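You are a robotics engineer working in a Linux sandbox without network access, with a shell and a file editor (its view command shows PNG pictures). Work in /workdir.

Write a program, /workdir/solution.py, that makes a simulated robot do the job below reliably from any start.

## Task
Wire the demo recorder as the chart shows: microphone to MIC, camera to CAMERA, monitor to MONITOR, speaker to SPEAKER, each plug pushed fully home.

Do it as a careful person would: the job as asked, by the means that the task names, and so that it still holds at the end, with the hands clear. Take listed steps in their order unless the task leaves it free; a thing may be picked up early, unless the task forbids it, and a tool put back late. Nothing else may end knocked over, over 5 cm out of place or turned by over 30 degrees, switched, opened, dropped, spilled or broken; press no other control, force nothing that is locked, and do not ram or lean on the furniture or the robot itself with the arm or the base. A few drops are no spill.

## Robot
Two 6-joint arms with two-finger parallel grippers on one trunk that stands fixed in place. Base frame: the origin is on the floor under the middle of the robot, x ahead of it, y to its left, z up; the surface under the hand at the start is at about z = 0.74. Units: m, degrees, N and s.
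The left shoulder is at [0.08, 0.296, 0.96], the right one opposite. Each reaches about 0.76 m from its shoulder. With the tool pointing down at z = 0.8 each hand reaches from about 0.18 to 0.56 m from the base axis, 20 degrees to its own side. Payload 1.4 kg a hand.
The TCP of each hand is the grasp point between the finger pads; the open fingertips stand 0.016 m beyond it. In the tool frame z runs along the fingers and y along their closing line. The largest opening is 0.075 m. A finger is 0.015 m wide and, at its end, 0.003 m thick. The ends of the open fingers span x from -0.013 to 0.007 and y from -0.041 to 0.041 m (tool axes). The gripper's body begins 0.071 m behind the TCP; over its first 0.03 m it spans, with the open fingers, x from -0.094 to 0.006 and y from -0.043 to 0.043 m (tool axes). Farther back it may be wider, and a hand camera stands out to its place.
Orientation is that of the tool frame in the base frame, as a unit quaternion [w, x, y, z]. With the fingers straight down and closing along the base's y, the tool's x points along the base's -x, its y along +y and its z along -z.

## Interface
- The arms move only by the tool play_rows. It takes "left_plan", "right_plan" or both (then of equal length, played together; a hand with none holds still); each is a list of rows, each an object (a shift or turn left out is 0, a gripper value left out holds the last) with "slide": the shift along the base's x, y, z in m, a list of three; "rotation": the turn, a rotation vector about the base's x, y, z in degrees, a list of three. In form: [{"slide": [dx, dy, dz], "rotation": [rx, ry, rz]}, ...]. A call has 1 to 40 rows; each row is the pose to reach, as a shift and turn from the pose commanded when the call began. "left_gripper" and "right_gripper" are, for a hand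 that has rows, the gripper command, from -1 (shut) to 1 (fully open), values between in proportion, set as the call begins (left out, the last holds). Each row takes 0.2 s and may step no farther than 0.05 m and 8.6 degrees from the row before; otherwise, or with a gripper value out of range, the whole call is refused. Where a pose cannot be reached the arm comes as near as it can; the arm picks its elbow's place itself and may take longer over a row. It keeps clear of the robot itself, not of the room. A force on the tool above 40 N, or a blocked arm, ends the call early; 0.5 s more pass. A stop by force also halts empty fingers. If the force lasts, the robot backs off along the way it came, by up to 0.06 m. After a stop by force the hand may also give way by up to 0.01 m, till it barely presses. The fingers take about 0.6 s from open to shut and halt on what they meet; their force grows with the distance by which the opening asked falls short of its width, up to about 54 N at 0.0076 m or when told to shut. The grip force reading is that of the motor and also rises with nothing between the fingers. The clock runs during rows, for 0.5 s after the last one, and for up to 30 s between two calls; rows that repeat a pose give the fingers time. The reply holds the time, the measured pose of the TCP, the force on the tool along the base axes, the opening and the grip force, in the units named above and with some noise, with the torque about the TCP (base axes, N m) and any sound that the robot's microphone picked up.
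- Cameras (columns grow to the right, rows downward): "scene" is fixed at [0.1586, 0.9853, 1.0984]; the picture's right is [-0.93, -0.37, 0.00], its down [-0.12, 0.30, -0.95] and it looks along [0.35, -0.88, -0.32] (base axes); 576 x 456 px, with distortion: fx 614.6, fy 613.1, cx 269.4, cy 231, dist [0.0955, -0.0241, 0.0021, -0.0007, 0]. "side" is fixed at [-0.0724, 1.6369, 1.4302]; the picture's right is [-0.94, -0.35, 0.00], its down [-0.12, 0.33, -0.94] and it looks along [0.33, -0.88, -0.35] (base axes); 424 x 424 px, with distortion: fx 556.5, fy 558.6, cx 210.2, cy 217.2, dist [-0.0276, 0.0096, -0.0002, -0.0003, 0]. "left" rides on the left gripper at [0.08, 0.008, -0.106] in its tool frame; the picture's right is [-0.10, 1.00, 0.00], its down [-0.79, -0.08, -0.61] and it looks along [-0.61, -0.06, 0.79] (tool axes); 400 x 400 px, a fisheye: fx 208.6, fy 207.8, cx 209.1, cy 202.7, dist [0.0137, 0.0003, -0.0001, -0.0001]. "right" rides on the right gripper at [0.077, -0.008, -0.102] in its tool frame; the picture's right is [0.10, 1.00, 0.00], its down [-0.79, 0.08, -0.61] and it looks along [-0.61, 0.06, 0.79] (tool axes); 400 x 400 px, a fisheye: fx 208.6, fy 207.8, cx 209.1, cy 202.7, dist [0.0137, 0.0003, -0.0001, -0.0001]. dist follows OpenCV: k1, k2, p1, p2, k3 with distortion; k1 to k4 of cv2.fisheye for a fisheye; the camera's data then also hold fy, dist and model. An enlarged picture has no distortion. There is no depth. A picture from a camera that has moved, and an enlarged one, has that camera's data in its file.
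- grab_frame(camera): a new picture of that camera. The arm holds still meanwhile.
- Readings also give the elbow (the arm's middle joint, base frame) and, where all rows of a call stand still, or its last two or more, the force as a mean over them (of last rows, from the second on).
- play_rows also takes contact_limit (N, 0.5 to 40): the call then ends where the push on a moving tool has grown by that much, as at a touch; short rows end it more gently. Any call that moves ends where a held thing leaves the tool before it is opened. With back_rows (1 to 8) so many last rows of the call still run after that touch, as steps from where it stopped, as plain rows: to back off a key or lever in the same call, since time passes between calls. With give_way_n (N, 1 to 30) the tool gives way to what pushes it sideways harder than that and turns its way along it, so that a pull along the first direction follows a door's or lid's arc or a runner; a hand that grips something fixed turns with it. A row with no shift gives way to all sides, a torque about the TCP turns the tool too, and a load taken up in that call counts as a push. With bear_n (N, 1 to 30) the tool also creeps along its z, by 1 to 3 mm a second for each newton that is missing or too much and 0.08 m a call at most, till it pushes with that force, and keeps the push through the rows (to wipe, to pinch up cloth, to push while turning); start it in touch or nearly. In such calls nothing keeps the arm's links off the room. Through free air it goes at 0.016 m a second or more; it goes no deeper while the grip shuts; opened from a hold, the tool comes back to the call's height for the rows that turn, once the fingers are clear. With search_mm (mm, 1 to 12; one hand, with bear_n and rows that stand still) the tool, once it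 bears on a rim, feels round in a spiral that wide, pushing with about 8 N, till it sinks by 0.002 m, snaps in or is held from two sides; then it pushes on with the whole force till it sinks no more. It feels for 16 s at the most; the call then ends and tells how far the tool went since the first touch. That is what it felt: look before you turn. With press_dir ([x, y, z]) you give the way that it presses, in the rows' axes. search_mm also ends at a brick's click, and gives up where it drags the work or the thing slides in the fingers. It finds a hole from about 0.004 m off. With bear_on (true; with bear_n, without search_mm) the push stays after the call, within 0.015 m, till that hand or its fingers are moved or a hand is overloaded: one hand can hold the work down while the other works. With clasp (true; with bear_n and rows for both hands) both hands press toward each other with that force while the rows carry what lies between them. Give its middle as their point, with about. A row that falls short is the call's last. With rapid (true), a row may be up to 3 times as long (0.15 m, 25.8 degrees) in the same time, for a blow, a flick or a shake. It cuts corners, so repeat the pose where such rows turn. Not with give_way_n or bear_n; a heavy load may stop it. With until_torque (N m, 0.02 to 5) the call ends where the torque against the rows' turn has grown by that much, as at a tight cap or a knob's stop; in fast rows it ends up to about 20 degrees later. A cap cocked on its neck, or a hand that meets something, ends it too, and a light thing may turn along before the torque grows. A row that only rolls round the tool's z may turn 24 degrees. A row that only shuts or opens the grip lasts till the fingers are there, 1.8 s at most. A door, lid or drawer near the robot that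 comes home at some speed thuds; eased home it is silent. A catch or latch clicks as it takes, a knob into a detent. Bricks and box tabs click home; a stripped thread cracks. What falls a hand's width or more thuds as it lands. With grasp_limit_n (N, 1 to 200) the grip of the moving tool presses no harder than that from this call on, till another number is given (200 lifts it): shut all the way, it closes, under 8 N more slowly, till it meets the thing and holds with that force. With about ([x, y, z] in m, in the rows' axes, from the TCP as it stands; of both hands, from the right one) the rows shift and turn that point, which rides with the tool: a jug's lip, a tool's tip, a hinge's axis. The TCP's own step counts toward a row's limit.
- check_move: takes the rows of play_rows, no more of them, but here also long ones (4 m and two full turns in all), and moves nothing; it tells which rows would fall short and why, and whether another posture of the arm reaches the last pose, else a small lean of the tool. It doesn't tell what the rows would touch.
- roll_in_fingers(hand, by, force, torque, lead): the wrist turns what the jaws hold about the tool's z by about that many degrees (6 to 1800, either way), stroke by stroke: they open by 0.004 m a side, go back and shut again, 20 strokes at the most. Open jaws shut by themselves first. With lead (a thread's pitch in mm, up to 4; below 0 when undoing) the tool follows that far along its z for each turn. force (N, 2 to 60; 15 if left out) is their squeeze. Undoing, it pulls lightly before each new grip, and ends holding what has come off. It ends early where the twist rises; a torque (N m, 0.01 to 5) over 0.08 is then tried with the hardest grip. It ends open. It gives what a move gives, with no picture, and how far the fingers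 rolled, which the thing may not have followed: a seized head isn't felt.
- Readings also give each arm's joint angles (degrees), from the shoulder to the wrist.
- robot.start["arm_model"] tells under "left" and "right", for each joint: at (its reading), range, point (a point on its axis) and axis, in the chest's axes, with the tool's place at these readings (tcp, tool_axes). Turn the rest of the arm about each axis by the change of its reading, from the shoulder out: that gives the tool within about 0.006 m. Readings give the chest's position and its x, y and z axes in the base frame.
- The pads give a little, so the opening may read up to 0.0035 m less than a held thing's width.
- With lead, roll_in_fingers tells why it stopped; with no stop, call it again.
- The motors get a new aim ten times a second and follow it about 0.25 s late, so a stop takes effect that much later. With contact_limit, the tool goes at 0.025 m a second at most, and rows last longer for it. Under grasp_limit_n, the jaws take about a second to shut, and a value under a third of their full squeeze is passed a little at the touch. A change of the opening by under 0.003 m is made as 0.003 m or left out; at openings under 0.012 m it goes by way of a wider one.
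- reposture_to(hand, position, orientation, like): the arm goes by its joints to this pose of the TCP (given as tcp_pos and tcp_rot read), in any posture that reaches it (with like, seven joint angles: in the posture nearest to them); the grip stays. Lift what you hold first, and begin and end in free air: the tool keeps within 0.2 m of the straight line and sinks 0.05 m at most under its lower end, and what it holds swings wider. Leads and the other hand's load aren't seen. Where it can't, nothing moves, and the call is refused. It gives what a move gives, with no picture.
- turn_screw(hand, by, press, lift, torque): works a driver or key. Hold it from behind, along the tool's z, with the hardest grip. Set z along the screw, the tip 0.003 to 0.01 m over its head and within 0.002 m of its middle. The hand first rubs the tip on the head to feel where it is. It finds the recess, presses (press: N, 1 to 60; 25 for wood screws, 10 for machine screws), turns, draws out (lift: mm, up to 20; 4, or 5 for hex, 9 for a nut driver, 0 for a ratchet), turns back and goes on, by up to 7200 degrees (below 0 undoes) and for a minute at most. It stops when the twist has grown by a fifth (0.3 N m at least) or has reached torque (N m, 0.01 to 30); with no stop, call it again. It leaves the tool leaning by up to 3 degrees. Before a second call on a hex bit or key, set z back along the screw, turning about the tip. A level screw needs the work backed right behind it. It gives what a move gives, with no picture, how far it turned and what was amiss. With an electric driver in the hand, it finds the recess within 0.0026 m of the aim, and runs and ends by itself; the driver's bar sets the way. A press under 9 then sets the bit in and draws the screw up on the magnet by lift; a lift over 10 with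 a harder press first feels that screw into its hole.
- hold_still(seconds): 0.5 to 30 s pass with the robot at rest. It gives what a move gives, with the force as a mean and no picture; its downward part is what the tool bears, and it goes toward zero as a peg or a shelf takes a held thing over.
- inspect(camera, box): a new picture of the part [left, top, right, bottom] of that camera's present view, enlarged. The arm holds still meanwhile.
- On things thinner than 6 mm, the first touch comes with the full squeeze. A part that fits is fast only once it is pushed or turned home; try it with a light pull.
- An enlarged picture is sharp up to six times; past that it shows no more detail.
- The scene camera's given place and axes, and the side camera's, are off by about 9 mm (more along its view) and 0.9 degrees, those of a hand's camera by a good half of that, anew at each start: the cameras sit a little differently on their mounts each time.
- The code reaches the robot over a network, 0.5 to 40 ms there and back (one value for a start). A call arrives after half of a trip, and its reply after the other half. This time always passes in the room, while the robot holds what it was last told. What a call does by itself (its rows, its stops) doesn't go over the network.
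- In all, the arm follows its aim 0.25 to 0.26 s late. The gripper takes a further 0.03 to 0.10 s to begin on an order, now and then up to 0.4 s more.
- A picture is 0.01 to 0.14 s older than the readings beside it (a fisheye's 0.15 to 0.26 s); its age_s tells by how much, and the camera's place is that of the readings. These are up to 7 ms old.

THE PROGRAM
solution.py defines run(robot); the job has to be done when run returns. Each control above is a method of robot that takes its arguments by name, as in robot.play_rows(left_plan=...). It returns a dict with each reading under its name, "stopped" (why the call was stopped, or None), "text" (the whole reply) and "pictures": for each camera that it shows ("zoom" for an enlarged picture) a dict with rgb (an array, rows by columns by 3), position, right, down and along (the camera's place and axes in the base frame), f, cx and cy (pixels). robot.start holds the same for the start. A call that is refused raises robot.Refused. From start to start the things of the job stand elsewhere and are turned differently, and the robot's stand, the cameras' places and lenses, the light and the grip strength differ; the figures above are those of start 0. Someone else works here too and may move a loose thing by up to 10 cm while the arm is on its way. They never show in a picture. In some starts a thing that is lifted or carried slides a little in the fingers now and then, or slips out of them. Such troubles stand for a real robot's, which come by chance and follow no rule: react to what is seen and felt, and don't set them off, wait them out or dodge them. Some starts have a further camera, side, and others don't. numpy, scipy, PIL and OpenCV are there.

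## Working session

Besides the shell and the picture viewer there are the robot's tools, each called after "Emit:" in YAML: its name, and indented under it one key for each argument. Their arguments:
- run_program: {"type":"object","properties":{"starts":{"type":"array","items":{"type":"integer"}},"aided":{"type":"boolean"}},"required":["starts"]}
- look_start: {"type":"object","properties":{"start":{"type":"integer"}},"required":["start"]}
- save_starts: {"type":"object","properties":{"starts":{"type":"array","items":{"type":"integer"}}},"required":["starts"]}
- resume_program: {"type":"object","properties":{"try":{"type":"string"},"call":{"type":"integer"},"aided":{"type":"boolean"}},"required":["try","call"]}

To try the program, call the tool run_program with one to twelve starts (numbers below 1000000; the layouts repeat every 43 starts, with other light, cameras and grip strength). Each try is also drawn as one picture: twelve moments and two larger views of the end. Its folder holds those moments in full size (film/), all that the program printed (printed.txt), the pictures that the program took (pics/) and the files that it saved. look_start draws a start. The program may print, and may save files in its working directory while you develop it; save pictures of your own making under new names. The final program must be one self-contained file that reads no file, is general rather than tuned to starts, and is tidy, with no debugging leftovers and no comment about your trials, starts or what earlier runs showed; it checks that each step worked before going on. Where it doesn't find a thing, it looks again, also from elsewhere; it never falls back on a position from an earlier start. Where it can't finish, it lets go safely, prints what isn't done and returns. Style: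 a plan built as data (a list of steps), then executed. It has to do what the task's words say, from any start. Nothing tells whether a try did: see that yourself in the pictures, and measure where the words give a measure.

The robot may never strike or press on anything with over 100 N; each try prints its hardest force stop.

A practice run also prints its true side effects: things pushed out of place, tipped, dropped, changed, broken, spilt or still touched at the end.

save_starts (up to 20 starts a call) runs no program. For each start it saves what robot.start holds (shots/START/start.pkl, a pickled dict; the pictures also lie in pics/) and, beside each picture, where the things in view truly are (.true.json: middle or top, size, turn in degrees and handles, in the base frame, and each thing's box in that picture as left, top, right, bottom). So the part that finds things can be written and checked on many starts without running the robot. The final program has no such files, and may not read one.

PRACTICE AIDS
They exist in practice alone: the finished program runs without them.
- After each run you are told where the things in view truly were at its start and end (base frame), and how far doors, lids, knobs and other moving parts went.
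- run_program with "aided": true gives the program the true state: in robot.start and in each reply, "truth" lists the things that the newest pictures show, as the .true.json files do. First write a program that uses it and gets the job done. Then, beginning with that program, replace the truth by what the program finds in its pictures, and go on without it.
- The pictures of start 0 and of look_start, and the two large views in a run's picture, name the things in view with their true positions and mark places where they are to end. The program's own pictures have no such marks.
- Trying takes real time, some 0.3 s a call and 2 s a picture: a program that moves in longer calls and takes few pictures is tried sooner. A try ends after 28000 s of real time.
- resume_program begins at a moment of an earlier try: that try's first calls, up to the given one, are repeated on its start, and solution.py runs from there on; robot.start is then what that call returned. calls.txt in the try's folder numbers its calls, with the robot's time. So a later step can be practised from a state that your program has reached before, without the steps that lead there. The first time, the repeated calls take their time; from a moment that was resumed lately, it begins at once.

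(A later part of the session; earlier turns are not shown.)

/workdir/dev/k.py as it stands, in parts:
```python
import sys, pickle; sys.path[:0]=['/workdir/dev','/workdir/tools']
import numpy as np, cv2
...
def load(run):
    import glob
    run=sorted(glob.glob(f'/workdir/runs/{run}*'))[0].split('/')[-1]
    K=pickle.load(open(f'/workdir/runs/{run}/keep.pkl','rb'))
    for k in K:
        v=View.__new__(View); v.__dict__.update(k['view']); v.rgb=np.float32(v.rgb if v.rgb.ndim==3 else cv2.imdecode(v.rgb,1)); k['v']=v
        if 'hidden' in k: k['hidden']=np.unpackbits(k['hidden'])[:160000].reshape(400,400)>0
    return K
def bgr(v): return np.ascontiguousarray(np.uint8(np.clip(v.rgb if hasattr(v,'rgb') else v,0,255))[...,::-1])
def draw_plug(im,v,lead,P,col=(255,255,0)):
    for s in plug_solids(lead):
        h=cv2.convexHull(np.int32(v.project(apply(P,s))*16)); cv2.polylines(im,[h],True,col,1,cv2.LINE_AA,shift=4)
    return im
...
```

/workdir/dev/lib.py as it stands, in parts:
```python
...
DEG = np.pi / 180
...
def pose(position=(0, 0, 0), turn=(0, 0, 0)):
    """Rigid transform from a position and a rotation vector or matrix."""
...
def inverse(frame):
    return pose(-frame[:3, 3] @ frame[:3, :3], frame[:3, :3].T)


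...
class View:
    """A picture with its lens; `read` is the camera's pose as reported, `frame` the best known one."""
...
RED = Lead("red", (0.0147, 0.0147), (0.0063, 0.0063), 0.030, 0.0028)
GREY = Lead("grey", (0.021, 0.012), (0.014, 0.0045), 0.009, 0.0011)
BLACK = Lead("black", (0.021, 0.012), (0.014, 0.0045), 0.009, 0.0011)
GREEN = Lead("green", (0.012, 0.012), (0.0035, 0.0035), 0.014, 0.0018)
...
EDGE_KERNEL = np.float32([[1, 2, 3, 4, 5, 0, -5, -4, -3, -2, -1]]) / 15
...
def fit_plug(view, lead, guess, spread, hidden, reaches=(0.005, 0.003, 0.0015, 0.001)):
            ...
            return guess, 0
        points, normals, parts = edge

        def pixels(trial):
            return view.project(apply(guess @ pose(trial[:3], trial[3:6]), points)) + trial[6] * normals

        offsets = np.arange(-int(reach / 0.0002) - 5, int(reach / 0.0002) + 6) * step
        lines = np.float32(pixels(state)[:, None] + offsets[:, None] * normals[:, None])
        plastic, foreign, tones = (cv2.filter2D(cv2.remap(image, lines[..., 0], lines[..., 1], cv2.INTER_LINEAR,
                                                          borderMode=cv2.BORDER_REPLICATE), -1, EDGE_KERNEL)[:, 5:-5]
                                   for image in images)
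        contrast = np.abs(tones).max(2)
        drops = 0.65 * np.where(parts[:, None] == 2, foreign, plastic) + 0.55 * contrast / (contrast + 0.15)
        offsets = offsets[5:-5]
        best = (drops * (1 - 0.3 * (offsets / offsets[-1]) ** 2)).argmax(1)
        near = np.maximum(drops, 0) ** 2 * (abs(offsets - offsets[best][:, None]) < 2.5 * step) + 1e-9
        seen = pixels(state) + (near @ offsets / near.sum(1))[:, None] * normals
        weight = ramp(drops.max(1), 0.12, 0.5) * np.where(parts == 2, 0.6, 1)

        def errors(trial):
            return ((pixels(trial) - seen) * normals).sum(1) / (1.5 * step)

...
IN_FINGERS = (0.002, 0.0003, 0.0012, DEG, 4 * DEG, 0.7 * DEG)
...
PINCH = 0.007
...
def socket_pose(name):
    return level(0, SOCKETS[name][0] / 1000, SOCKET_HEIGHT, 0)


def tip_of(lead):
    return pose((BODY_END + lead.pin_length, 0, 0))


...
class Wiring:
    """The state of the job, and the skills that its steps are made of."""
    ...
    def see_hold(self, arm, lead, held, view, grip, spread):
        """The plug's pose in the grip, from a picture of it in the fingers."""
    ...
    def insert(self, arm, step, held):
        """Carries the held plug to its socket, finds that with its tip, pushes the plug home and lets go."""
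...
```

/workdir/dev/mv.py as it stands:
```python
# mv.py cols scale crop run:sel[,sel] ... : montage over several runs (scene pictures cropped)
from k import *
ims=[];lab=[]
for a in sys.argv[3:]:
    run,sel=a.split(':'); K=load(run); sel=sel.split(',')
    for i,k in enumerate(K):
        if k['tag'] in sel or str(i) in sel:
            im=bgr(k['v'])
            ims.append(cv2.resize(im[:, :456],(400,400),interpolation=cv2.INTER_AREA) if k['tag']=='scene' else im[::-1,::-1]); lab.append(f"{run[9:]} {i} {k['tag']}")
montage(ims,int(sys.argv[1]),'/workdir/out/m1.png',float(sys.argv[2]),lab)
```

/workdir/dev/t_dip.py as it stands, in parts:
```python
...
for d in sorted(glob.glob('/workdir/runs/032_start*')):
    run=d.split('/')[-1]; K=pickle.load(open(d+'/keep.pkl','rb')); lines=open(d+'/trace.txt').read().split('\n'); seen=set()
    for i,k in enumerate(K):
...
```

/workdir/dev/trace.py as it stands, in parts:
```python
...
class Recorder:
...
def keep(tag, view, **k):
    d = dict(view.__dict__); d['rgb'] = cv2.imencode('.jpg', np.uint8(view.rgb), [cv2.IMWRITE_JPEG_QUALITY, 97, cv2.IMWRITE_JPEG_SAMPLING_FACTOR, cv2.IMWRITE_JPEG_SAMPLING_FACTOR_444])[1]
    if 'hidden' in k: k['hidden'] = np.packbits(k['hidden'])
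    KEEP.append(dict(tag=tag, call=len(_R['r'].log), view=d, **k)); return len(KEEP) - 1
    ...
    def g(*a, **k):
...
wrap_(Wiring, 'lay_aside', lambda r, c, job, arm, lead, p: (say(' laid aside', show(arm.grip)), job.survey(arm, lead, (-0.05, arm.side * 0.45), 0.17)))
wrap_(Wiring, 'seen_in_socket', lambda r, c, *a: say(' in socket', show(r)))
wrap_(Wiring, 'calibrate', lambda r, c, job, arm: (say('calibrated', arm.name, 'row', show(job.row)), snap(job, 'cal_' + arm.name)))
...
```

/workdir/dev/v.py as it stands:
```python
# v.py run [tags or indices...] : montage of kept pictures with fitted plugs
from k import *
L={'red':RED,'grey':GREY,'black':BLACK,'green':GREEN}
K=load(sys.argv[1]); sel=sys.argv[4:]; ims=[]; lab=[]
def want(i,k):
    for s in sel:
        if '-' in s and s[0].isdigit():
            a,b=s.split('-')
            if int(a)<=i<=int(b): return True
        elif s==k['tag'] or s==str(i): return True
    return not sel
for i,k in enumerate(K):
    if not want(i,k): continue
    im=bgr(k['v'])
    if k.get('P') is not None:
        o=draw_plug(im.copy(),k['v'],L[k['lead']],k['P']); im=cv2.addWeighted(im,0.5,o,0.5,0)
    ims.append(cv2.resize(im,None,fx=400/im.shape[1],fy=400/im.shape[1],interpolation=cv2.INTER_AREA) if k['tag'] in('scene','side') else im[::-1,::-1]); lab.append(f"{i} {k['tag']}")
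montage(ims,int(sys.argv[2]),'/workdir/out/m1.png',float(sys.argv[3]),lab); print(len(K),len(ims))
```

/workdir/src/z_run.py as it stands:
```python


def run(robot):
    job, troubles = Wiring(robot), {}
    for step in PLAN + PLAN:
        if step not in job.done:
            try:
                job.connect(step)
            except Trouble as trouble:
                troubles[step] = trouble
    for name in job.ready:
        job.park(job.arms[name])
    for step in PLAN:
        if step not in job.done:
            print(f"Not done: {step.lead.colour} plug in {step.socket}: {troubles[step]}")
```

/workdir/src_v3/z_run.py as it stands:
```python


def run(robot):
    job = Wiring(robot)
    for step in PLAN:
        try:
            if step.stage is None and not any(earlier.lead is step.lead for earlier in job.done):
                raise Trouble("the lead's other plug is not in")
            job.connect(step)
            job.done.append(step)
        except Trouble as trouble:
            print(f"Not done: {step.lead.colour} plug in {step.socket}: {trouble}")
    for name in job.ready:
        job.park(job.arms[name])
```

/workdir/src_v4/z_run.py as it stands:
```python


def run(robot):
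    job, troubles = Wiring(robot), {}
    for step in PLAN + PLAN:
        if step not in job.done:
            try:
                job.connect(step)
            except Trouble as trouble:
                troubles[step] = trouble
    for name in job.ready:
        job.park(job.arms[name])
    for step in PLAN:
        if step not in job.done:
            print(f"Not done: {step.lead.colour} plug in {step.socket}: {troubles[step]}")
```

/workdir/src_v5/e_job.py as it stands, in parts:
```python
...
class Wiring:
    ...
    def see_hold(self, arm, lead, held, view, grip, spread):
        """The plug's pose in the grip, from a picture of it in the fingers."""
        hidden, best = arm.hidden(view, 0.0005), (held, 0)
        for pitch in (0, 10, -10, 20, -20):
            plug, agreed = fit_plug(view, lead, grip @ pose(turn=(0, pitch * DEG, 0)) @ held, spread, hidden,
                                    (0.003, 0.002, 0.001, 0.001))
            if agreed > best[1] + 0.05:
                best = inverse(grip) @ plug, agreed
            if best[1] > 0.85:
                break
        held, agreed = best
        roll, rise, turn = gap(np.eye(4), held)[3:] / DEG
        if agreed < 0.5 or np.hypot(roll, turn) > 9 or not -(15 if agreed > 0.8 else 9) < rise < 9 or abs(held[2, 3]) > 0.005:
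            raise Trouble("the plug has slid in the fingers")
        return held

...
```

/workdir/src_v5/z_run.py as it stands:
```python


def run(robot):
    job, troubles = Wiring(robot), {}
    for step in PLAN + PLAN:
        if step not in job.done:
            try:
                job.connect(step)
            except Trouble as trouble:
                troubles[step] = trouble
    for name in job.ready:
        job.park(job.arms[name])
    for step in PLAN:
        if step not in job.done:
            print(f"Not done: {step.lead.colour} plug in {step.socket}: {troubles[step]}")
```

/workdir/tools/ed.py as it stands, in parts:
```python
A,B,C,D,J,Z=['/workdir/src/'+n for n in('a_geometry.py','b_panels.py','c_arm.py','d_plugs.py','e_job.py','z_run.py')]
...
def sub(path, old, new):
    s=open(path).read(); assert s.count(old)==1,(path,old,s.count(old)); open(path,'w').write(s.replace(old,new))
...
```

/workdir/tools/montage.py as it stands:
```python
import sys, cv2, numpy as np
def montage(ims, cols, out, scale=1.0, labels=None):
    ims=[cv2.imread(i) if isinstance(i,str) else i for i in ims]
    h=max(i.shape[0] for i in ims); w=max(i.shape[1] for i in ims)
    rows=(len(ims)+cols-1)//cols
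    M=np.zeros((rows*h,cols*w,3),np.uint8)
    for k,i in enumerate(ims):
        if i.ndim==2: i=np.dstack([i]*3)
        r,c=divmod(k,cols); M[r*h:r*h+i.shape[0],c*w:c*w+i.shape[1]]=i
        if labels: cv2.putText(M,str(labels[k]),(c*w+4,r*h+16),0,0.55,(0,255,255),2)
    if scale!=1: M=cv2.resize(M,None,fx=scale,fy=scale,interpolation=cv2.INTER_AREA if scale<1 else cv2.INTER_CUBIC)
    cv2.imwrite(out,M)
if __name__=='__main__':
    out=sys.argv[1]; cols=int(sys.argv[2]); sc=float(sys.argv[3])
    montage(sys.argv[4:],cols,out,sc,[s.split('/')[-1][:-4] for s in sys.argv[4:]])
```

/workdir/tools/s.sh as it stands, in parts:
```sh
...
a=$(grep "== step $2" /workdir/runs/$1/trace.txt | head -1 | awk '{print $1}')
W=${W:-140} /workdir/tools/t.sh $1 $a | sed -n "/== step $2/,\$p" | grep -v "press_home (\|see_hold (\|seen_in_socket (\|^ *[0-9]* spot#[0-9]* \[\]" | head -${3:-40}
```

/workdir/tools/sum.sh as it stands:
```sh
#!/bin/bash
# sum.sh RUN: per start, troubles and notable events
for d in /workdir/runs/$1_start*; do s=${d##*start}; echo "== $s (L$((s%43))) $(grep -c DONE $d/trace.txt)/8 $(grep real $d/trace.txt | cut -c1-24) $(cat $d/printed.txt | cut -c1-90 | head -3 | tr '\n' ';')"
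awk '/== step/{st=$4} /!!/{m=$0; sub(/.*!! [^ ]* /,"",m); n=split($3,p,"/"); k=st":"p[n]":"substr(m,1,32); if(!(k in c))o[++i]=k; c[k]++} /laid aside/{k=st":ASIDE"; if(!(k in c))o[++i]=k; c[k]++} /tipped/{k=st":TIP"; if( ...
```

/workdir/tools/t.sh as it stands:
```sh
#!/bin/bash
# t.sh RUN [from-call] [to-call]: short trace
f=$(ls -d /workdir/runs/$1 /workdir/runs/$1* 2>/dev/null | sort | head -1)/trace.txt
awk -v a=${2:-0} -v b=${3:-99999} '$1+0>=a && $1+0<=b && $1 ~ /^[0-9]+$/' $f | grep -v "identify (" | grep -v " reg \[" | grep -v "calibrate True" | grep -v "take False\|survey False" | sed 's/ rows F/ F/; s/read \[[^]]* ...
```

```bash
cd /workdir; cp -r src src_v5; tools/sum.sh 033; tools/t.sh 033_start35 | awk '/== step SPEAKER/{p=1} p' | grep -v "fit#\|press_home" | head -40
```

```text
== 111 (L25) 8/8  765 real 1566 s cpu 64  
MIC:ASIDE; MIC:push:the left arm was stopped: stoppe x4; microphone:see_hold:the plug has slid in the fingers x3; microphone:enter:the plug did not find the socket x2; MONITOR:ASIDE; SPEAKER:push:the right arm was stopped: stopp x5; SPEAKER:let_go:the plug is not home; 
== 116 (L30) 8/8  495 real 1002 s cpu 45  
MIC:ASIDE; 
== 19 (L19) 8/8  519 real 1057 s cpu 48  
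microphone:push:the left arm was stopped: stoppe x2; camera:turn; MONITOR:ASIDE; monitor:push:the right arm was stopped: stopp; 
== 21 (L21) 8/8 1065 real 2176 s cpu 72  
microphone:enter:the plug did not find the socket x6; microphone:push:the left arm was stopped: stoppe x12; microphone:let_go:the plug is not home; MONITOR:ASIDE; SPEAKER:push:the right arm was stopped: stopp x5; SPEAKER:let_go:the plug is not home; speaker:turn; 
== 29 (L29) 8/8  523 real 1083 s cpu 45  
monitor:turn; SPEAKER:push:the right arm was stopped: stopp x2; 
== 31 (L31) 8/8  540 real 1106 s cpu 50  
MONITOR:ASIDE; monitor:turn; speaker:turn; speaker:push:the right arm was stopped: stopp x5; 
== 32 (L32) 8/8  477 real 999 s cpu 43 s 
microphone:push:the left arm was stopped: stoppe x3; 
== 33 (L33) 8/8  537 real 1093 s cpu 52  
MIC:ASIDE x3; microphone:push:the left arm was stopped: stoppe x2; 
== 35 (L35) 6/8  842 real 1573 s cpu 142 Not done: green plug in SPEAKER: no loose green plug was found;Not done: green plug in speaker: the lead's other plug is not in;
MIC:push:the left arm was stopped: stoppe x5; MIC:let_go:the plug is not home; microphone:push:the left arm was stopped: stoppe x7; microphone:let_go:the plug is not home; monitor:turn; SPEAKER:find_plug:no loose green plug was found x17; speaker:connect:the lead's other plug is not in x2; 
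== 36 (L36) 8/8  505 real 1055 s cpu 46  
CAMERA:turn; monitor:turn; speaker:push:the right arm was stopped: stopp x2; 
== 38 (L38) 8/8  490 real 1024 s cpu 44  
microphone:push:the left arm was stopped: stoppe x2; camera:push:the left arm was stopped: stoppe; 
== 42 (L42) 8/8  605 real 1237 s cpu 62  
CAMERA:turn; camera:turn; MONITOR:ASIDE x3; SPEAKER:push:the right arm was stopped: stopp x5; SPEAKER:let_go:the plug is not home; 
 520 == step SPEAKER
 522 spot#154 [('0.92', '-65 -228 -170')]
 524 spot#155 [('0.86', '-65 -228 -170')]
 525 plug (-65.4 -228.3 6.0 | -174.1 0.2 0.2)
 531 took at (-65.4 -228.3 5.5 | 5.9 12.0 -0.0) w 11.0
 535 laid (-134.4 -260.5 67.2 | -81.5 12.0 0.4)
 537 spot#159 []
 539 spot#160 []
 541 spot#161 []
 543 spot#162 []
 545 spot#163 []
 547 spot#165 []
 549 spot#166 []
 549 !! connect/attempt/find_plug no loose green plug was found
 549 recover w 75.0
 555 spot#168 []
 557 spot#169 []
 559 spot#170 []
 561 spot#171 []
 563 spot#172 []
 565 spot#174 []
 567 spot#175 []
 567 !! connect/attempt/find_plug no loose green plug was found
 567 recover w 75.0
 573 spot#177 []
 575 spot#178 []
 577 spot#179 []
 579 spot#180 []
 581 spot#181 []
 583 spot#183 []
 585 spot#184 []
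 585 !! connect/attempt/find_plug no loose green plug was found
 585 recover w 75.0
 591 spot#186 []
 593 spot#187 []
 595 spot#188 []
 597 spot#189 []
 599 spot#190 []
 601 spot#192 []
 603 spot#193 []
```

Emit:
look_start:
  start: 35

```text
clock: 0.0
left_tcp_pos: [0.2321, 0.4994, 1.002]
left_tcp_rot: [-0.006, -0.005, 1.0, 0.003]
left_force: [0.8, 0.5, 0.6]
left_moment: [0.02, 0.02, 0.07]
left_width: 0.075
left_finger_force: 0.1
left_joint angles: [-42.4, 5.2, 0.0, 94.3, 80.9, 90.7, -41.8]
left_elbow: [0.0929, 0.3299, 1.2229]
right_tcp_pos: [0.2894, -0.426, 0.9793]
right_tcp_rot: [-0.003, 0.005, 1.0, -0.006]
right_force: [1.0, -0.7, -0.7]
right_moment: [-0.05, 0.0, -0.01]
right_width: 0.075
right_finger_force: 0.1
right_joint angles: [-24.4, 6.3, 0.0, 98.2, 75.5, 90.7, -23.8]
right_elbow: [0.104, -0.3202, 1.222]
chest position: [-0.0002, -0.0001, 0.96]
chest axes: [[1.0, -0.0002, 0.0], [0.0002, 1.0, 0.0], [0.0, 0.0, 1.0]]
pictures: runs/034_start35/pics/000_scene.png, runs/034_start35/pics/000_right.png, runs/034_start35/pics/000_left.png, runs/034_start35/pics/000_side.png
```

View /workdir/runs/034_start35/pics/000_scene.png

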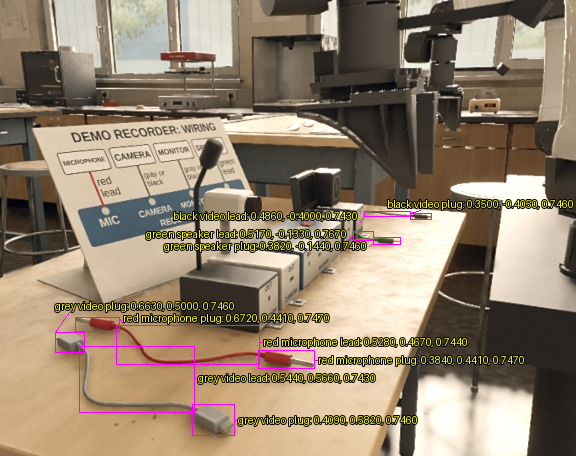

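```bash
cd /workdir && python3 dev/v.py 033_start35 4 0.9 154-161 >/dev/null
```

```text
(no output)
```

View /workdir/out/m1.png

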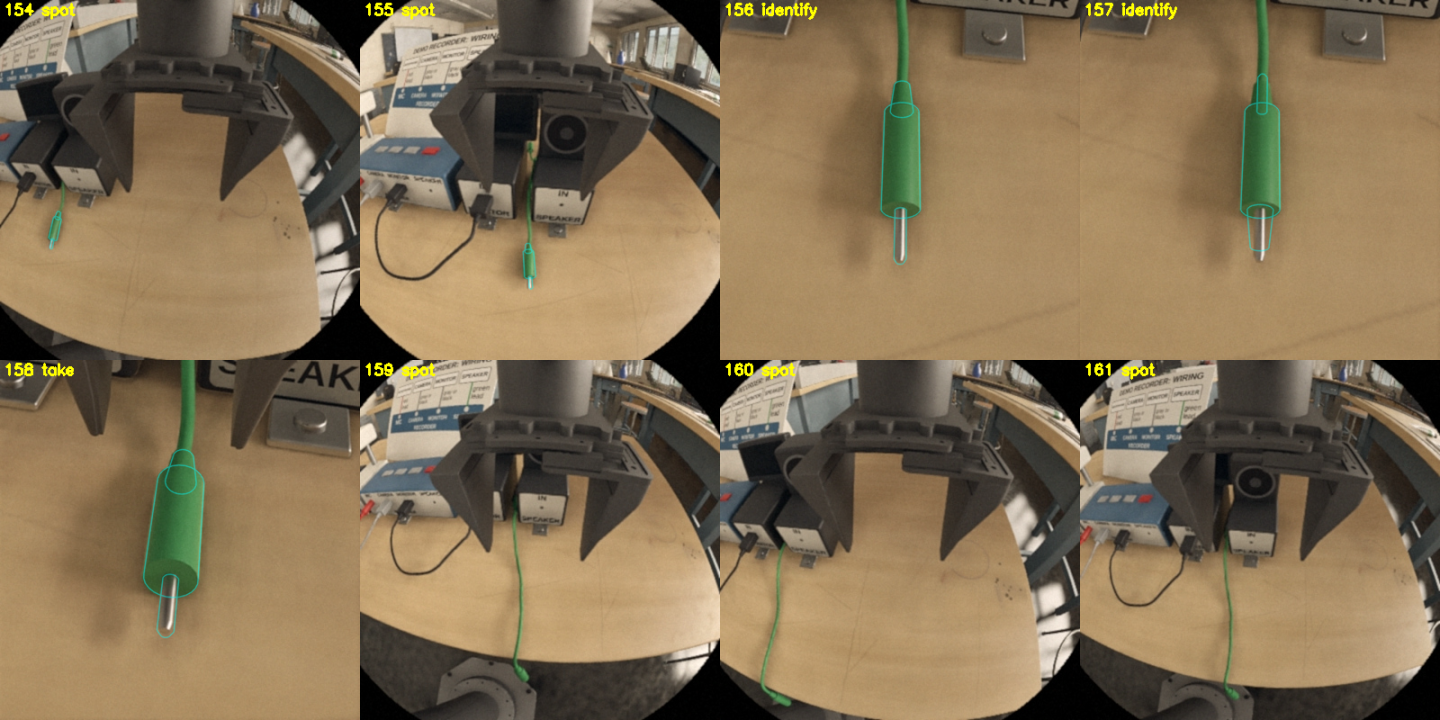

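```bash
cd /workdir && tools/t.sh 033_start21 | awk '/== step microphone/{p=1} /== step CAMERA/{p=0} p' | grep -v "spot#" | sed 's/rel (.*//; s/from \[.*//' | cut -c1-100 | head -75
```

```text
 93 == step microphone
 96 plug (-107.2 253.8 7.4 | 82.8 2.0 -0.1)
 99 fit#35 take (-108.1 252.6 7.4 | 83.1 -0.3 -0.0) q 0.94 
 102 took at (-107.9 247.9 6.4 | 82.8 0.0 0.0) w 13.9
 104 fit#36 see_hold (-93.2 277.7 59.2 | -0.5 29.1 -0.8) q 0.85 
 104 fit#37 see_hold (-93.2 277.7 59.2 | -0.7 30.1 -0.7) q 0.83 
 104 fit#38 see_hold (-92.6 277.6 58.5 | -0.4 25.1 -0.6) q 0.87 
 104 fit#39 see_hold (-94.7 277.5 56.9 | -1.7 41.6 -1.4) q 0.91 
 104 hold (6.4 -0.2 -1.5 | -0.8 11.6 -0.1)
 111 touch (1.5 254.8 50.0 | -0.0 -0.1 -0.0) F 4 f [-10. 0. 3.] w 13.9 
 112 fit#40 see_hold (-95.6 277.5 58.2 | -2.3 41.3 -1.8) q 0.86 
 112 hold (5.0 -0.2 -0.9 | -1.3 11.3 -0.1)
 119 touch (-0.4 253.8 38.9 | -0.0 0.1 -0.1) F 4 f [-11. 1. 3.] w 13.9 
 121 enter (0.1 254.2 39.7 | 0.1 0.6 -0.2) F 4 f [-4. 0. -5.] w 13.9
 129 touch (-0.1 254.2 40.1 | -0.2 -0.1 -0.1) F 4 f [-10. -0. 3.] w 13.9 
 131 enter (-0.1 254.5 41.0 | -0.2 0.1 -0.4) F 4 f [-6. 0. -1.] w 13.9
 139 touch (0.1 257.9 40.2 | 0.6 0.0 -0.1) F 4 f [-11. 0. 4.] w 13.9 
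 141 enter (-0.2 256.8 39.6 | 0.6 0.1 0.1) F 4 f [-0. -1. -3.] w 13.9
 149 touch (0.2 254.4 41.9 | 0.5 0.0 -0.5) F 4 f [-10. 0. 3.] w 13.9 
 151 enter (-0.1 254.4 40.4 | 0.1 0.0 -0.2) F 4 f [-2. -1. -2.] w 13.9
 159 touch (-0.2 254.6 40.6 | 0.1 -0.2 -0.1) F 4 f [-10. 0. 1.] w 13.9 
 161 enter (-0.4 253.6 41.1 | -0.1 0.3 -0.2) F 4 f [ 0. -1. -3.] w 13.9
 169 touch (-0.2 253.6 39.5 | -0.1 -0.3 -0.1) F 4 f [-10. -0. 3.] w 13.9 
 171 enter (-0.1 255.8 40.4 | 0.1 0.3 -0.1) F 4 f [-1. -1. -2.] w 13.9
 172 !! connect/attempt/insert/enter the plug did not find the socket
 175 fit#41 see_hold (-94.9 280.3 55.7 | -1.5 40.6 -1.2) q 0.87 
 175 hold (5.1 -0.2 -1.0 | -1.1 11.1 -0.2)
 182 touch (0.4 254.2 49.1 | -0.1 0.3 -0.3) F 4 f [-11. -0. 2.] w 13.9 
 183 fit#42 see_hold (-95.1 280.3 56.0 | -1.3 40.6 -1.0) q 0.91 
 183 hold (4.7 -0.2 -0.8 | -0.9 11.2 -0.1)
 190 touch (-0.2 256.2 36.5 | 0.0 0.2 -0.4) F 4 f [-11. -1. 2.] w 13.9 
 198 touch (-0.4 253.3 44.1 | -0.1 -0.1 0.2) F 4 f [-10. 0. 3.] w 13.9 
 206 touch (-0.6 255.5 39.5 | -0.0 -0.3 0.0) F 4 f [-9. -1. 2.] w 13.9 
 208 enter (-0.6 256.0 40.8 | -0.0 0.1 -0.0) F 4 f [-1. -1. -4.] w 13.9
 216 touch (-0.4 254.3 40.1 | 0.1 0.2 0.0) F 4 f [-10. -0. 3.] w 13.9 
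 218 enter (-0.6 255.0 40.1 | -0.2 0.2 -0.2) F 4 f [-1. -2. -3.] w 13.9
 226 touch (-0.8 255.1 39.3 | -0.2 -0.3 0.1) F 4 f [-10. -0. 3.] w 13.9 
 228 enter (-1.4 254.9 39.7 | -0.4 0.7 -0.1) F 4 f [-2. -1. -4.] w 13.9
 236 touch (-0.3 255.0 41.8 | 0.1 -0.3 0.1) F 4 f [-11. -0. 3.] w 13.9 
 238 enter (-0.6 254.4 41.3 | 0.1 0.2 0.2) F 4 f [-1. 0. -3.] w 13.9
 239 !! connect/attempt/insert/enter the plug did not find the socket
 242 fit#43 see_hold (-93.3 279.2 56.2 | -1.2 40.3 -1.1) q 0.87 
 242 hold (4.5 -0.1 -0.8 | -0.9 11.2 -0.2)
 249 touch (-0.4 254.0 47.6 | -0.5 0.7 0.2) F 4 f [-10. -2. 2.] w 13.9 
 250 fit#44 see_hold (-93.2 279.2 55.8 | -1.1 40.3 -0.9) q 0.87 
 250 hold (4.9 -0.2 -1.0 | -0.8 11.1 -0.1)
 257 touch (-0.3 254.3 39.1 | -0.1 0.0 0.0) F 4 f [-8. -0. 1.] w 13.9 
 259 enter (-0.3 254.0 40.4 | -0.4 0.4 -0.2) F 4 f [-5. -1. -3.] w 13.9
 267 touch (-0.2 256.6 41.2 | 0.4 -0.2 0.1) F 4 f [-9. 0. 2.] w 13.9 
 269 enter (0.1 256.0 40.5 | 0.0 -0.2 0.2) F 4 f [-4. -1. -3.] w 13.9
 277 touch (-0.2 255.0 40.2 | 0.0 -0.4 0.0) F 4 f [-10. -2. 3.] w 13.9 
 279 enter (-0.6 256.2 39.3 | -0.0 -0.1 -0.3) F 4 f [ 0. 0. -2.] w 13.9
 287 touch (-0.2 254.0 41.4 | -0.1 -0.5 0.1) F 4 f [-10. -0. 3.] w 13.9 
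 289 enter (-0.4 254.8 40.3 | -0.3 0.5 0.2) F 4 f [-2. -2. -3.] w 13.9
 297 touch (0.0 255.7 39.7 | 0.1 -0.1 0.2) F 4 f [-11. -1. 3.] w 13.9 
 299 enter (-0.5 251.5 40.0 | -0.7 0.2 -0.3) F 4 f [ 0. -1. -3.] w 13.9
 307 touch (-0.4 256.1 39.5 | 0.2 0.2 0.3) F 4 f [-9. -1. 3.] w 13.9 
 309 enter (-0.3 256.1 38.9 | 0.4 0.2 0.1) F 4 f [ 1. -2. -3.] w 13.9
 310 !! connect/attempt/insert/enter the plug did not find the socket
 310 recover w 13.9
 321 plug (-94.7 256.4 7.5 | 19.3 2.1 0.1)
 324 fit#49 take (-95.7 255.8 7.4 | 19.5 -0.3 -0.0) q 0.94 
 327 took at (-100.4 254.4 6.4 | 19.3 0.0 0.0) w 13.9
 329 fit#50 see_hold (-94.6 278.3 57.6 | -0.2 28.7 -0.4) q 0.75 
 329 fit#51 see_hold (-94.2 278.3 57.1 | -0.5 28.8 -0.5) q 0.76 
 329 fit#52 see_hold (-93.7 278.2 56.5 | -0.3 24.1 -0.4) q 0.83 
 329 fit#53 see_hold (-96.0 278.3 55.4 | -0.4 41.8 -0.5) q 0.87 
 329 fit#54 see_hold (-92.7 278.0 60.2 | -0.3 9.8 -0.2) q 0.54 
 329 hold (7.8 0.2 0.4 | -0.1 -5.8 0.0)
 336 touch (0.9 255.0 49.5 | -0.2 0.1 -0.2) F 4 f [-9. -1. -1.] w 13.9 
 337 fit#55 see_hold (-94.3 278.3 57.2 | -0.2 28.6 -0.4) q 0.75 
 337 fit#56 see_hold (-94.2 278.3 57.1 | -0.3 28.6 -0.5) q 0.81 
 337 fit#57 see_hold (-93.6 277.9 59.2 | -0.2 13.2 -0.4) q 0.77 
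 337 fit#58 see_hold (-95.8 278.4 55.0 | -0.6 41.5 -0.6) q 0.88 
 337 hold (6.6 0.3 -1.9 | -0.3 11.6 -0.0)
```

```bash
cd /workdir && tools/t.sh 033_start111 | awk '/== step microphone/{p=1} /== step CAMERA/{p=0} p' | grep "see_hold\| hold" | sed 's/(.*|.*) q/q/; s/rel (.*|/rel/' | cut -c1-70 | head -24; python3 dev/mv.py 4 1.0 033_start21:36,38,39,50,52,53,57,58 >/dev/null
```

```text
 125 fit#53 see_hold q 0.83 rel -0.0 -0.6 0.1)
 125 fit#54 see_hold q 0.75 rel -0.0 -10.5 0.0)
 125 fit#55 see_hold q 0.89 rel 0.9 -0.3 -0.1)
 125 !! connect/attempt/insert/measure_hold/see_hold the plug has slid
 144 fit#64 see_hold q 0.77 rel -0.1 -1.0 0.1)
 144 fit#65 see_hold q 0.71 rel -0.4 -10.4 0.1)
 144 fit#66 see_hold q 0.81 rel -0.1 4.9 -0.1)
 144 fit#67 see_hold q 0.83 rel -1.0 -9.1 0.1)
 144 fit#68 see_hold q 0.72 rel 0.7 -2.0 -0.0)
 144 hold (6.5 -0.1 -1.4 | -1.0 10.9 -0.2)
 152 fit#69 see_hold q 0.83 rel -0.6 -0.4 0.1)
 152 fit#70 see_hold q 0.86 rel 0.5 14.8 0.1)
 152 fit#71 see_hold q 0.83 rel 0.6 -1.8 0.0)
 152 fit#72 see_hold q 0.83 rel 0.3 5.9 -0.0)
 152 fit#73 see_hold q 0.86 rel 0.7 5.6 0.1)
 152 hold (5.8 -0.3 -1.1 | -1.6 10.5 -0.2)
 215 fit#74 see_hold q 0.83 rel -0.2 -0.1 0.2)
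 215 fit#75 see_hold q 0.50 rel 0.1 2.2 -0.0)
 215 fit#76 see_hold q 0.83 rel 0.9 -1.7 -0.0)
 215 fit#77 see_hold q 0.86 rel 0.6 6.9 0.1)
 215 fit#78 see_hold q 0.63 rel 1.3 -2.9 -0.1)
 215 hold (6.2 -0.4 -1.1 | -1.8 10.4 -0.1)
 223 fit#79 see_hold q 0.87 rel -0.1 0.3 0.0)
 223 hold (5.3 -0.4 -0.7 | -1.9 10.7 -0.1)
```

View /workdir/out/m1.png

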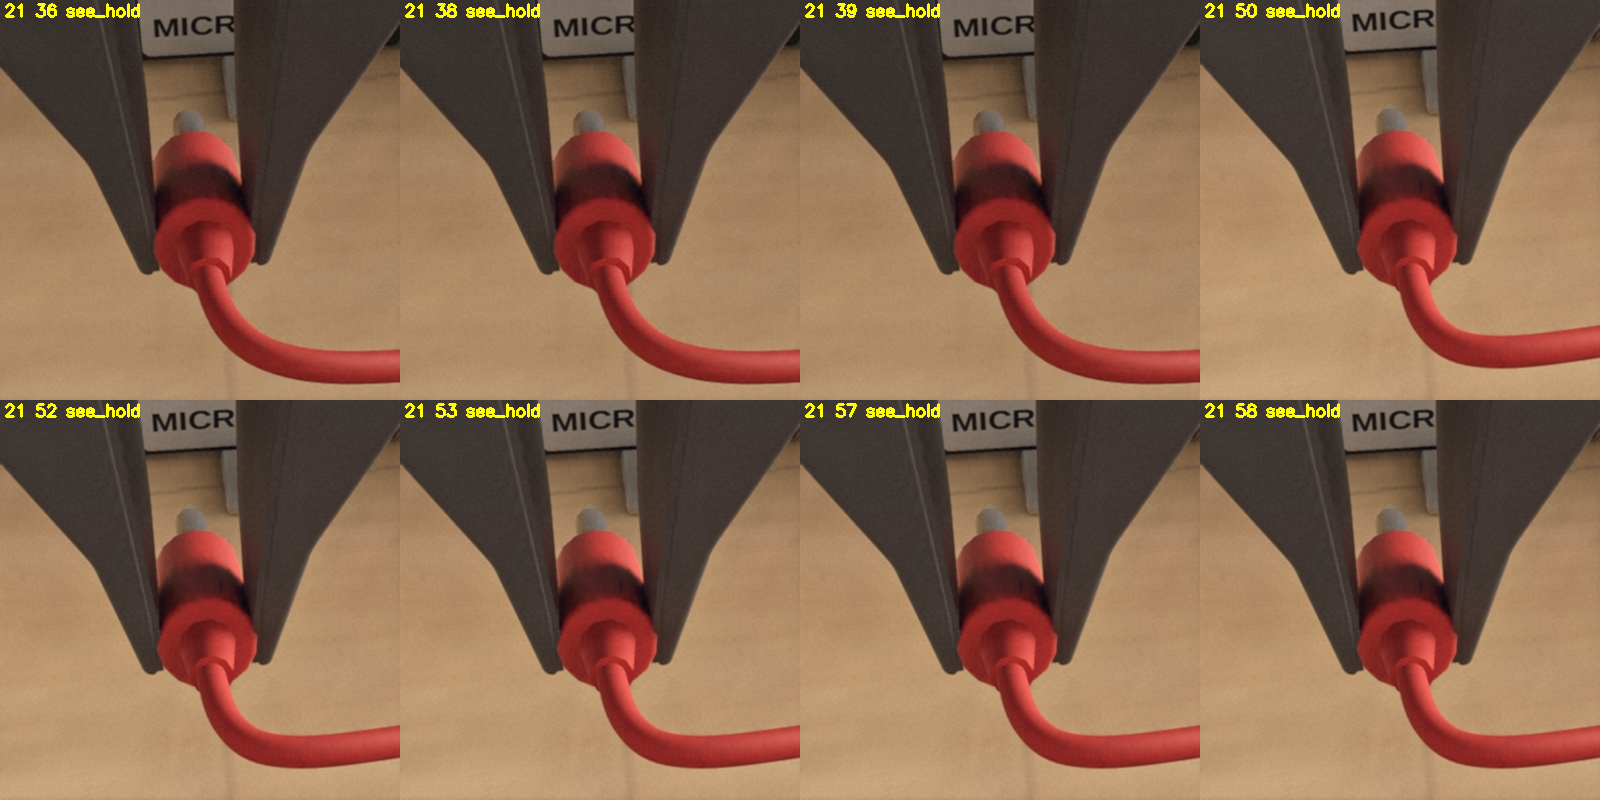

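```bash
cd /workdir/dev && cat > mk_hold.py <<'EOF'
from k import *
import glob,re
def P(l):
    n=[float(x) for x in re.search(r'\(([^)]*)\)',l).group(1).replace('|',' ').split()]
    return pose(np.array(n[:3])/1000,Rotation.from_euler('ZYX',n[3:],degrees=True).as_matrix())
L=dict(red=RED,grey=GREY,black=BLACK,green=GREEN); out=[]
for d in sorted(glob.glob('/workdir/runs/03[0235-9]_start*')+glob.glob('/workdir/runs/026_start*')):
    try: K=pickle.load(open(d+'/keep.pkl','rb'))
    except Exception: continue
    cur=None
    for l in open(d+'/trace.txt'):
        if '== step' in l: sock=l.split()[-1]; cur=None
        if 'took at' in l: cur=dict(run=d.split('/')[-1],sock=sock,fits=[],holds=[],touch=[],press=[],miss=0)
        if cur is None: continue
        m=re.search(r'fit#(\d+) see_hold',l)
        if m: cur['fits'].append(int(m.group(1)))
        if ' hold (' in l: cur['holds'].append(P(l)); cur['last']=list(cur['fits']); cur['fits']=[]
        if ' touch (' in l: cur['touch'].append(P(l))
        if 'did not find' in l: cur['miss']+=1
        if ' press_home (' in l: cur['press'].append((P(l),float(l.split(' F ')[1].split()[0])))
        if ' in socket' in l and cur['press'] and cur['holds']:
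            k=K[cur['last'][0]]; H=cur['holds'][-1]; lead=L[k['lead']]
            best=min((K[i]['P'] for i in cur['last']),key=lambda p:0)
            # grip from the first guess of the last see_hold call: try every fit
            grips=[K[i]['P']@inverse(H) for i in cur['last']]
            grip=min(grips,key=lambda g:abs(np.arcsin(g[2,0])/DEG+30))
            out.append(dict(run=cur['run'],sock=cur['sock'],k=k,H=H,grip=grip,press=cur['press'],ntouch=len(cur['touch']),miss=cur['miss'],home='None' not in l and P(l)[0,3]>-0.018)); cur=None
pickle.dump(out,open('holds.pkl','wb'))
for c in ('red','grey','black','green'):
    R=[o for o in out if o['k']['lead']==c]
    e=np.array([(o['press'][0][0][:3,3]-socket_pose(o['sock'])[:3,3])*1000 for o in R]); p=np.array([np.arcsin(o['H'][2,0])/DEG for o in R])
    print(c,len(R),'dy',np.percentile(e[:,1],[2,25,50,75,98]),'dz',np.percentile(e[:,2],[2,25,50,75,98]),'pitch',np.percentile(p,[2,25,50,75,98]),'touches',np.bincount([min(o['ntouch'],8) for o in R]))
    if c in('red','green'):
        for lo,hi in((-20,-4),(-4,0),(0,2),(2,3.5),(3.5,5),(5,20)):
            s=(p>=lo)&(p<hi)
            if s.any(): print('   pitch',lo,hi,s.sum(),'dz %.1f+-%.1f'%(e[s,2].mean(),e[s,2].std()),'maxF %.0f'%np.mean([max(f for _,f in o['press']) for o,t in zip(R,s) if t]),'home %.2f'%np.mean([o['home'] for o,t in zip(R,s) if t]))
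EOF
python3 mk_hold.py
```

```text
Traceback (most recent call last):
  File "/workdir/dev/mk_hold.py", line 20, in <module>
    if ' press_home (' in l: cur['press'].append((P(l),float(l.split(' F ')[1].split()[0])))
                                                             ~~~~~~~~~~~~~~^^^
IndexError: list index out of range
```

```bash
cd /workdir/dev && sed -i "s/if ' press_home (' in l:/if ' press_home (' in l and ' F ' in l:/" mk_hold.py && python3 mk_hold.py
```

```text
red 88 dy [-0.9 -0.4 -0.1  0.2  0.9] dz [0.57 1.   1.3  1.6  4.05] pitch [0.05 0.7  1.   1.65 5.69] touches [ 0  0 85  1  0  0  0  2]
   pitch -4 0 2 dz 0.9+-0.1 maxF 20 home 1.00
   pitch 0 2 67 dz 1.2+-0.4 maxF 18 home 1.00
   pitch 2 3.5 5 dz 2.4+-0.9 maxF 17 home 1.00
   pitch 3.5 5 11 dz 2.3+-1.0 maxF 20 home 0.91
   pitch 5 20 3 dz 4.3+-0.5 maxF 18 home 0.00
grey 76 dy [-0.6 -0.3 -0.1  0.2  0.7] dz [-0.1   0.7   1.    1.2   1.75] pitch [-1.65  1.4   2.1   2.9   4.65] touches [ 0  0 67  7  1  0  0  0  1]
black 90 dy [-0.42  0.    0.2   0.6   0.97] dz [-0.1   0.3   0.6   0.87  1.74] pitch [-0.43  1.7   2.    2.7   4.43] touches [ 0  0 81  8  1]
green 88 dy [-0.48  0.    0.25  0.4   0.83] dz [-0.2   0.3   0.5   0.8   1.48] pitch [-1.38  0.9   1.5   2.3   4.56] touches [ 0  0 85  2  1]
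   pitch -4 0 6 dz 1.0+-0.4 maxF 23 home 0.67
   pitch 0 2 55 dz 0.5+-0.4 maxF 17 home 1.00
   pitch 2 3.5 13 dz 0.6+-0.4 maxF 18 home 1.00
   pitch 3.5 5 12 dz 0.5+-0.6 maxF 17 home 0.92
   pitch 5 20 2 dz 0.6+-0.0 maxF 19 home 1.00
```

```bash
cd /workdir && cat > /tmp/e.py <<'EOF'
import sys; sys.path.insert(0,'/workdir/tools')
from ed import *
sub(D,'''        plastic, foreign, tones = (cv2.filter2D(cv2.remap(image, lines[..., 0], lines[..., 1], cv2.INTER_LINEAR,
                                                          borderMode=cv2.BORDER_REPLICATE), -1, EDGE_KERNEL)[:, 5:-5]
                                   for image in images)
        contrast = np.abs(tones).max(2)
        drops = 0.65 * np.where(parts[:, None] == 2, foreign, plastic) + 0.55 * contrast / (contrast + 0.15)
''','''        profiles = [cv2.remap(image, lines[..., 0], lines[..., 1], cv2.INTER_LINEAR, borderMode=cv2.BORDER_REPLICATE)
                    for image in images]
        plastic, foreign, tones = (cv2.filter2D(profile, -1, EDGE_KERNEL)[:, 5:-5] for profile in profiles)
        contrast = np.abs(tones).max(2)
        drops = 0.65 * np.where(parts[:, None] == 2, foreign, plastic) + 0.55 * contrast / (contrast + 0.15)
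        if lead in (RED, GREEN):
            # An edge with the same vivid colour beyond it is only that of a shadow.
            drops *= 1 - 0.9 * profiles[0][:, 10:]
''')
EOF
python3 /tmp/e.py && tools/build.sh src/z_run.py dev/trace.py && cat > dev/t_hold.py <<'EOF'
from k import *
L=dict(red=RED,grey=GREY,black=BLACK,green=GREEN); O=pickle.load(open('holds.pkl','rb')); Z=dict(red=1.2,grey=1.0,black=0.6,green=0.5)
job=Wiring.__new__(Wiring); ims=[]
class A:
    def hidden(s,v,m): return s.h
for c in sys.argv[1:]:
    rows=[]
    for n,o in enumerate(O):
        k=o['k']
        if k['lead']!=c: continue
        lead=L[c]; v=View.__new__(View); v.__dict__.update(k['view']); v.rgb=np.float32(cv2.imdecode(v.rgb,1)); a=A(); a.h=np.unpackbits(k['hidden'])[:160000].reshape(400,400)>0
        tip=o['H']@tip_of(lead); e=o['press'][0][0][:3,3]-socket_pose(o['sock'])[:3,3]-(0,0,Z[c]/1000); e[0]=0
        true=tip[:3,3]-tip[:3,:3]@e
        try:
            h=job.see_hold(a,lead,pose((PINCH,0,lead.body[1]/2-0.0064)),v,o['grip'],IN_FINGERS)
            h=job.see_hold(a,lead,pose((true[0]-(h@tip_of(lead))[0,3],0,0))@h,v,o['grip'],(0.0003,*IN_FINGERS[1:]))
        except Trouble: print('slid',o['run'],o['sock']); continue
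        d=((h@tip_of(lead))[:3,3]-true)*1000; p=np.arcsin(h[2,0])/DEG; rows.append((*d,p,e[2]*1000))
        if abs(d[2])>1.1 or abs(p-1.5)>3:
            print(n,o['run'],o['sock'],'dz %.1f (old %.1f) pitch %.1f (old %.1f)'%(d[2],e[2]*1000,p,np.arcsin(o['H'][2,0])/DEG))
            im=draw_plug(bgr(v),v,lead,o['grip']@h)[::-1,::-1][60:340,90:310].copy(); cv2.putText(im,str(n),(5,20),0,0.7,(255,255,0),2); ims.append(im)
    r=np.array(rows); print(c,len(r),'mean',r.mean(0),'std',r.std(0))
if ims:
    ims=ims[:14]; ims+=[ims[0]*0]*(-len(ims)%7); cv2.imwrite('/workdir/out/m1.png',np.vstack([np.hstack(ims[k:k+7]) for k in range(0,len(ims),7)]))
EOF
cd dev && time python3 t_hold.py red green
```

```text
1 026_start4304 microphone dz 1.2 (old 1.3) pitch 0.8 (old 0.9)
24 026_start4318 MIC dz 3.9 (old 0.6) pitch 4.5 (old 0.6)
57 026_start4325 microphone dz 2.2 (old 0.2) pitch 3.5 (old 1.4)
71 026_start4334 microphone dz -1.2 (old 1.7) pitch 0.7 (old 4.2)
109 030_start17 microphone dz 3.6 (old -0.4) pitch 4.8 (old -0.1)
180 032_start46 microphone dz -1.1 (old 1.6) pitch -0.6 (old 2.6)
203 032_start66 MIC dz -1.4 (old 2.0) pitch 0.5 (old 4.6)
204 032_start66 microphone dz 2.8 (old 3.0) pitch 7.7 (old 7.7)
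225 032_start77 microphone dz 3.5 (old -0.5) pitch 5.4 (old 1.0)
240 032_start83 MIC dz 1.7 (old 1.3) pitch 2.2 (old 1.6)
248 033_start111 MIC dz 1.5 (old 1.8) pitch 3.9 (old 4.2)
312 033_start35 MIC dz -1.2 (old 2.2) pitch 0.8 (old 4.8)
313 033_start35 microphone dz 4.3 (old 3.7) pitch 7.8 (old 6.8)
red 88 mean [-0.01 -0.08  0.2   1.48  0.32] std [0.09 0.44 1.03 1.52 0.88]
60 026_start4325 SPEAKER dz 0.6 (old 0.6) pitch -1.8 (old -1.9)
215 032_start68 SPEAKER dz -0.4 (old 0.4) pitch -2.4 (old -1.1)
340 033_start42 SPEAKER dz 1.4 (old 1.7) pitch 4.0 (old 4.3)
green 88 mean [0.03 0.21 0.03 1.64 0.06] std [0.07 0.32 0.39 1.38 0.42]
real	0m32.809s
user	0m32.913s
sys	0m0.084s
```

View /workdir/out/m1.png

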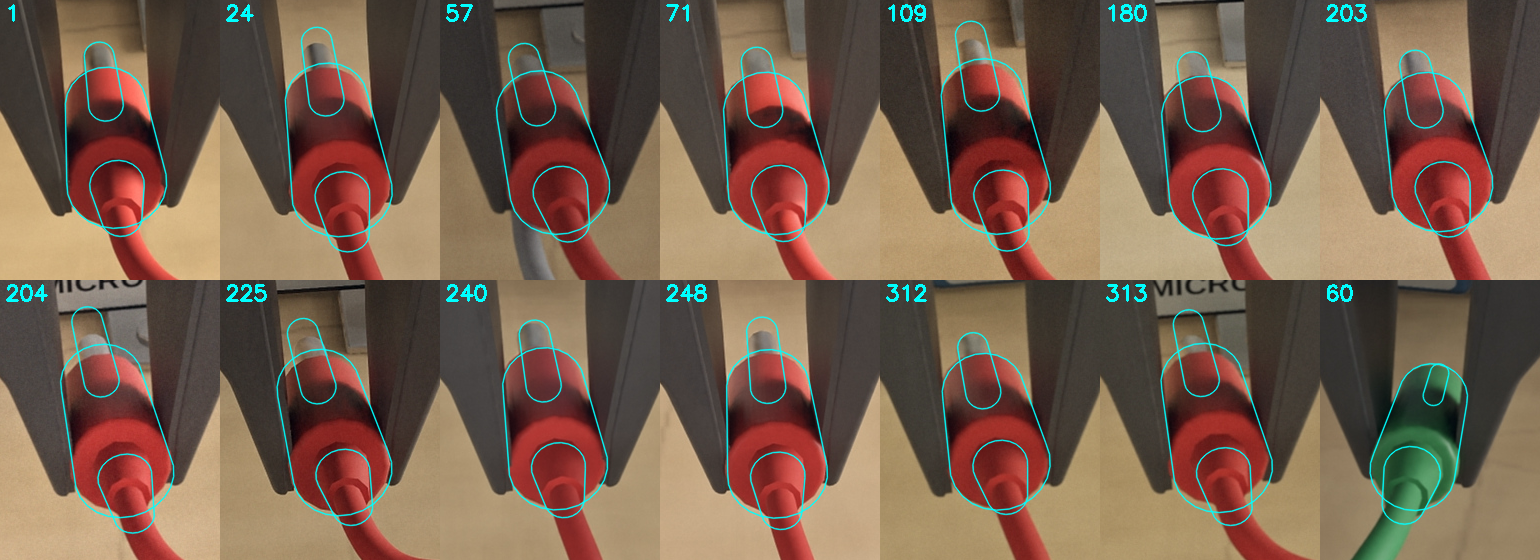

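```bash
cd /workdir && sed -i 's/if agreed > best\[1\] + 0.05:/if agreed > best[1] + 0.15:/; s/            if best\[1\] > 0.85:/            if best[1] > 0.8:/' src/e_job.py && tools/build.sh src/z_run.py dev/trace.py && cd dev && python3 t_hold.py red grey black green
```

```text
1 026_start4304 microphone dz 1.2 (old 1.3) pitch 0.7 (old 0.9)
71 026_start4334 microphone dz -1.2 (old 1.7) pitch 0.7 (old 4.2)
180 032_start46 microphone dz -1.1 (old 1.6) pitch -0.6 (old 2.6)
204 032_start66 microphone dz -2.8 (old 3.0) pitch 0.9 (old 7.7)
240 032_start83 MIC dz 1.7 (old 1.3) pitch 2.2 (old 1.6)
248 033_start111 MIC dz -1.2 (old 1.8) pitch 0.5 (old 4.2)
312 033_start35 MIC dz -1.1 (old 2.2) pitch 0.8 (old 4.8)
red 88 mean [-0.02 -0.15 -0.11  1.11  0.32] std [0.02 0.39 0.6  0.92 0.88]
2 026_start4304 CAMERA dz 1.5 (old 1.6) pitch 1.0 (old 1.2)
42 026_start4321 CAMERA dz -1.2 (old -1.1) pitch 1.7 (old 1.7)
102 030_start16 CAMERA dz -1.8 (old -1.8) pitch 2.3 (old 2.3)
103 030_start16 camera dz -1.1 (old -1.1) pitch 2.2 (old 2.2)
166 032_start26 camera dz -0.4 (old -0.4) pitch 4.7 (old 4.6)
190 032_start63 camera dz 0.3 (old 0.3) pitch 4.6 (old 4.6)
197 032_start65 CAMERA dz 0.2 (old 0.2) pitch -1.6 (old -1.8)
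227 032_start77 camera dz 0.1 (old 0.0) pitch 4.9 (old 4.7)
242 032_start83 CAMERA dz -0.2 (old -0.2) pitch -6.0 (old -6.2)
283 033_start29 camera dz -0.4 (old -0.4) pitch 4.6 (old 4.5)
291 033_start31 camera dz -0.1 (old -0.1) pitch 4.9 (old 4.9)
315 033_start35 camera dz -0.3 (old -0.3) pitch 4.6 (old 4.6)
329 033_start38 camera dz 0.3 (old 0.2) pitch 4.8 (old 4.6)
grey 76 mean [ 0.1  -0.03 -0.07  2.11 -0.05] std [0.04 0.37 0.49 1.65 0.5 ]
59 026_start4325 monitor dz 1.3 (old 1.3) pitch 2.4 (old 2.1)
67 026_start4330 monitor dz -0.4 (old -0.4) pitch 4.9 (old 4.9)
119 030_start20 MONITOR dz -0.5 (old -0.4) pitch -7.0 (old -7.1)
133 030_start27 monitor dz 1.4 (old 1.6) pitch 3.7 (old 3.9)
191 032_start63 MONITOR dz -0.8 (old -0.7) pitch -4.0 (old -4.1)
300 033_start32 MONITOR dz -0.3 (old -0.3) pitch 5.9 (old 5.8)
black 90 mean [ 0.11  0.24 -0.03  2.26  0.01] std [0.03 0.4  0.4  1.57 0.41]
55 026_start4322 speaker dz 0.1 (old 0.1) pitch 5.0 (old 5.0)
60 026_start4325 SPEAKER dz 0.6 (old 0.6) pitch -1.8 (old -1.9)
147 030_start8625 SPEAKER dz 0.2 (old 0.3) pitch -1.6 (old -1.6)
215 032_start68 SPEAKER dz 0.0 (old 0.4) pitch -1.8 (old -1.1)
340 033_start42 SPEAKER dz 2.6 (old 1.7) pitch 6.5 (old 4.3)
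green 88 mean [0.01 0.23 0.1  1.74 0.06] std [0.03 0.31 0.44 1.46 0.42]
```

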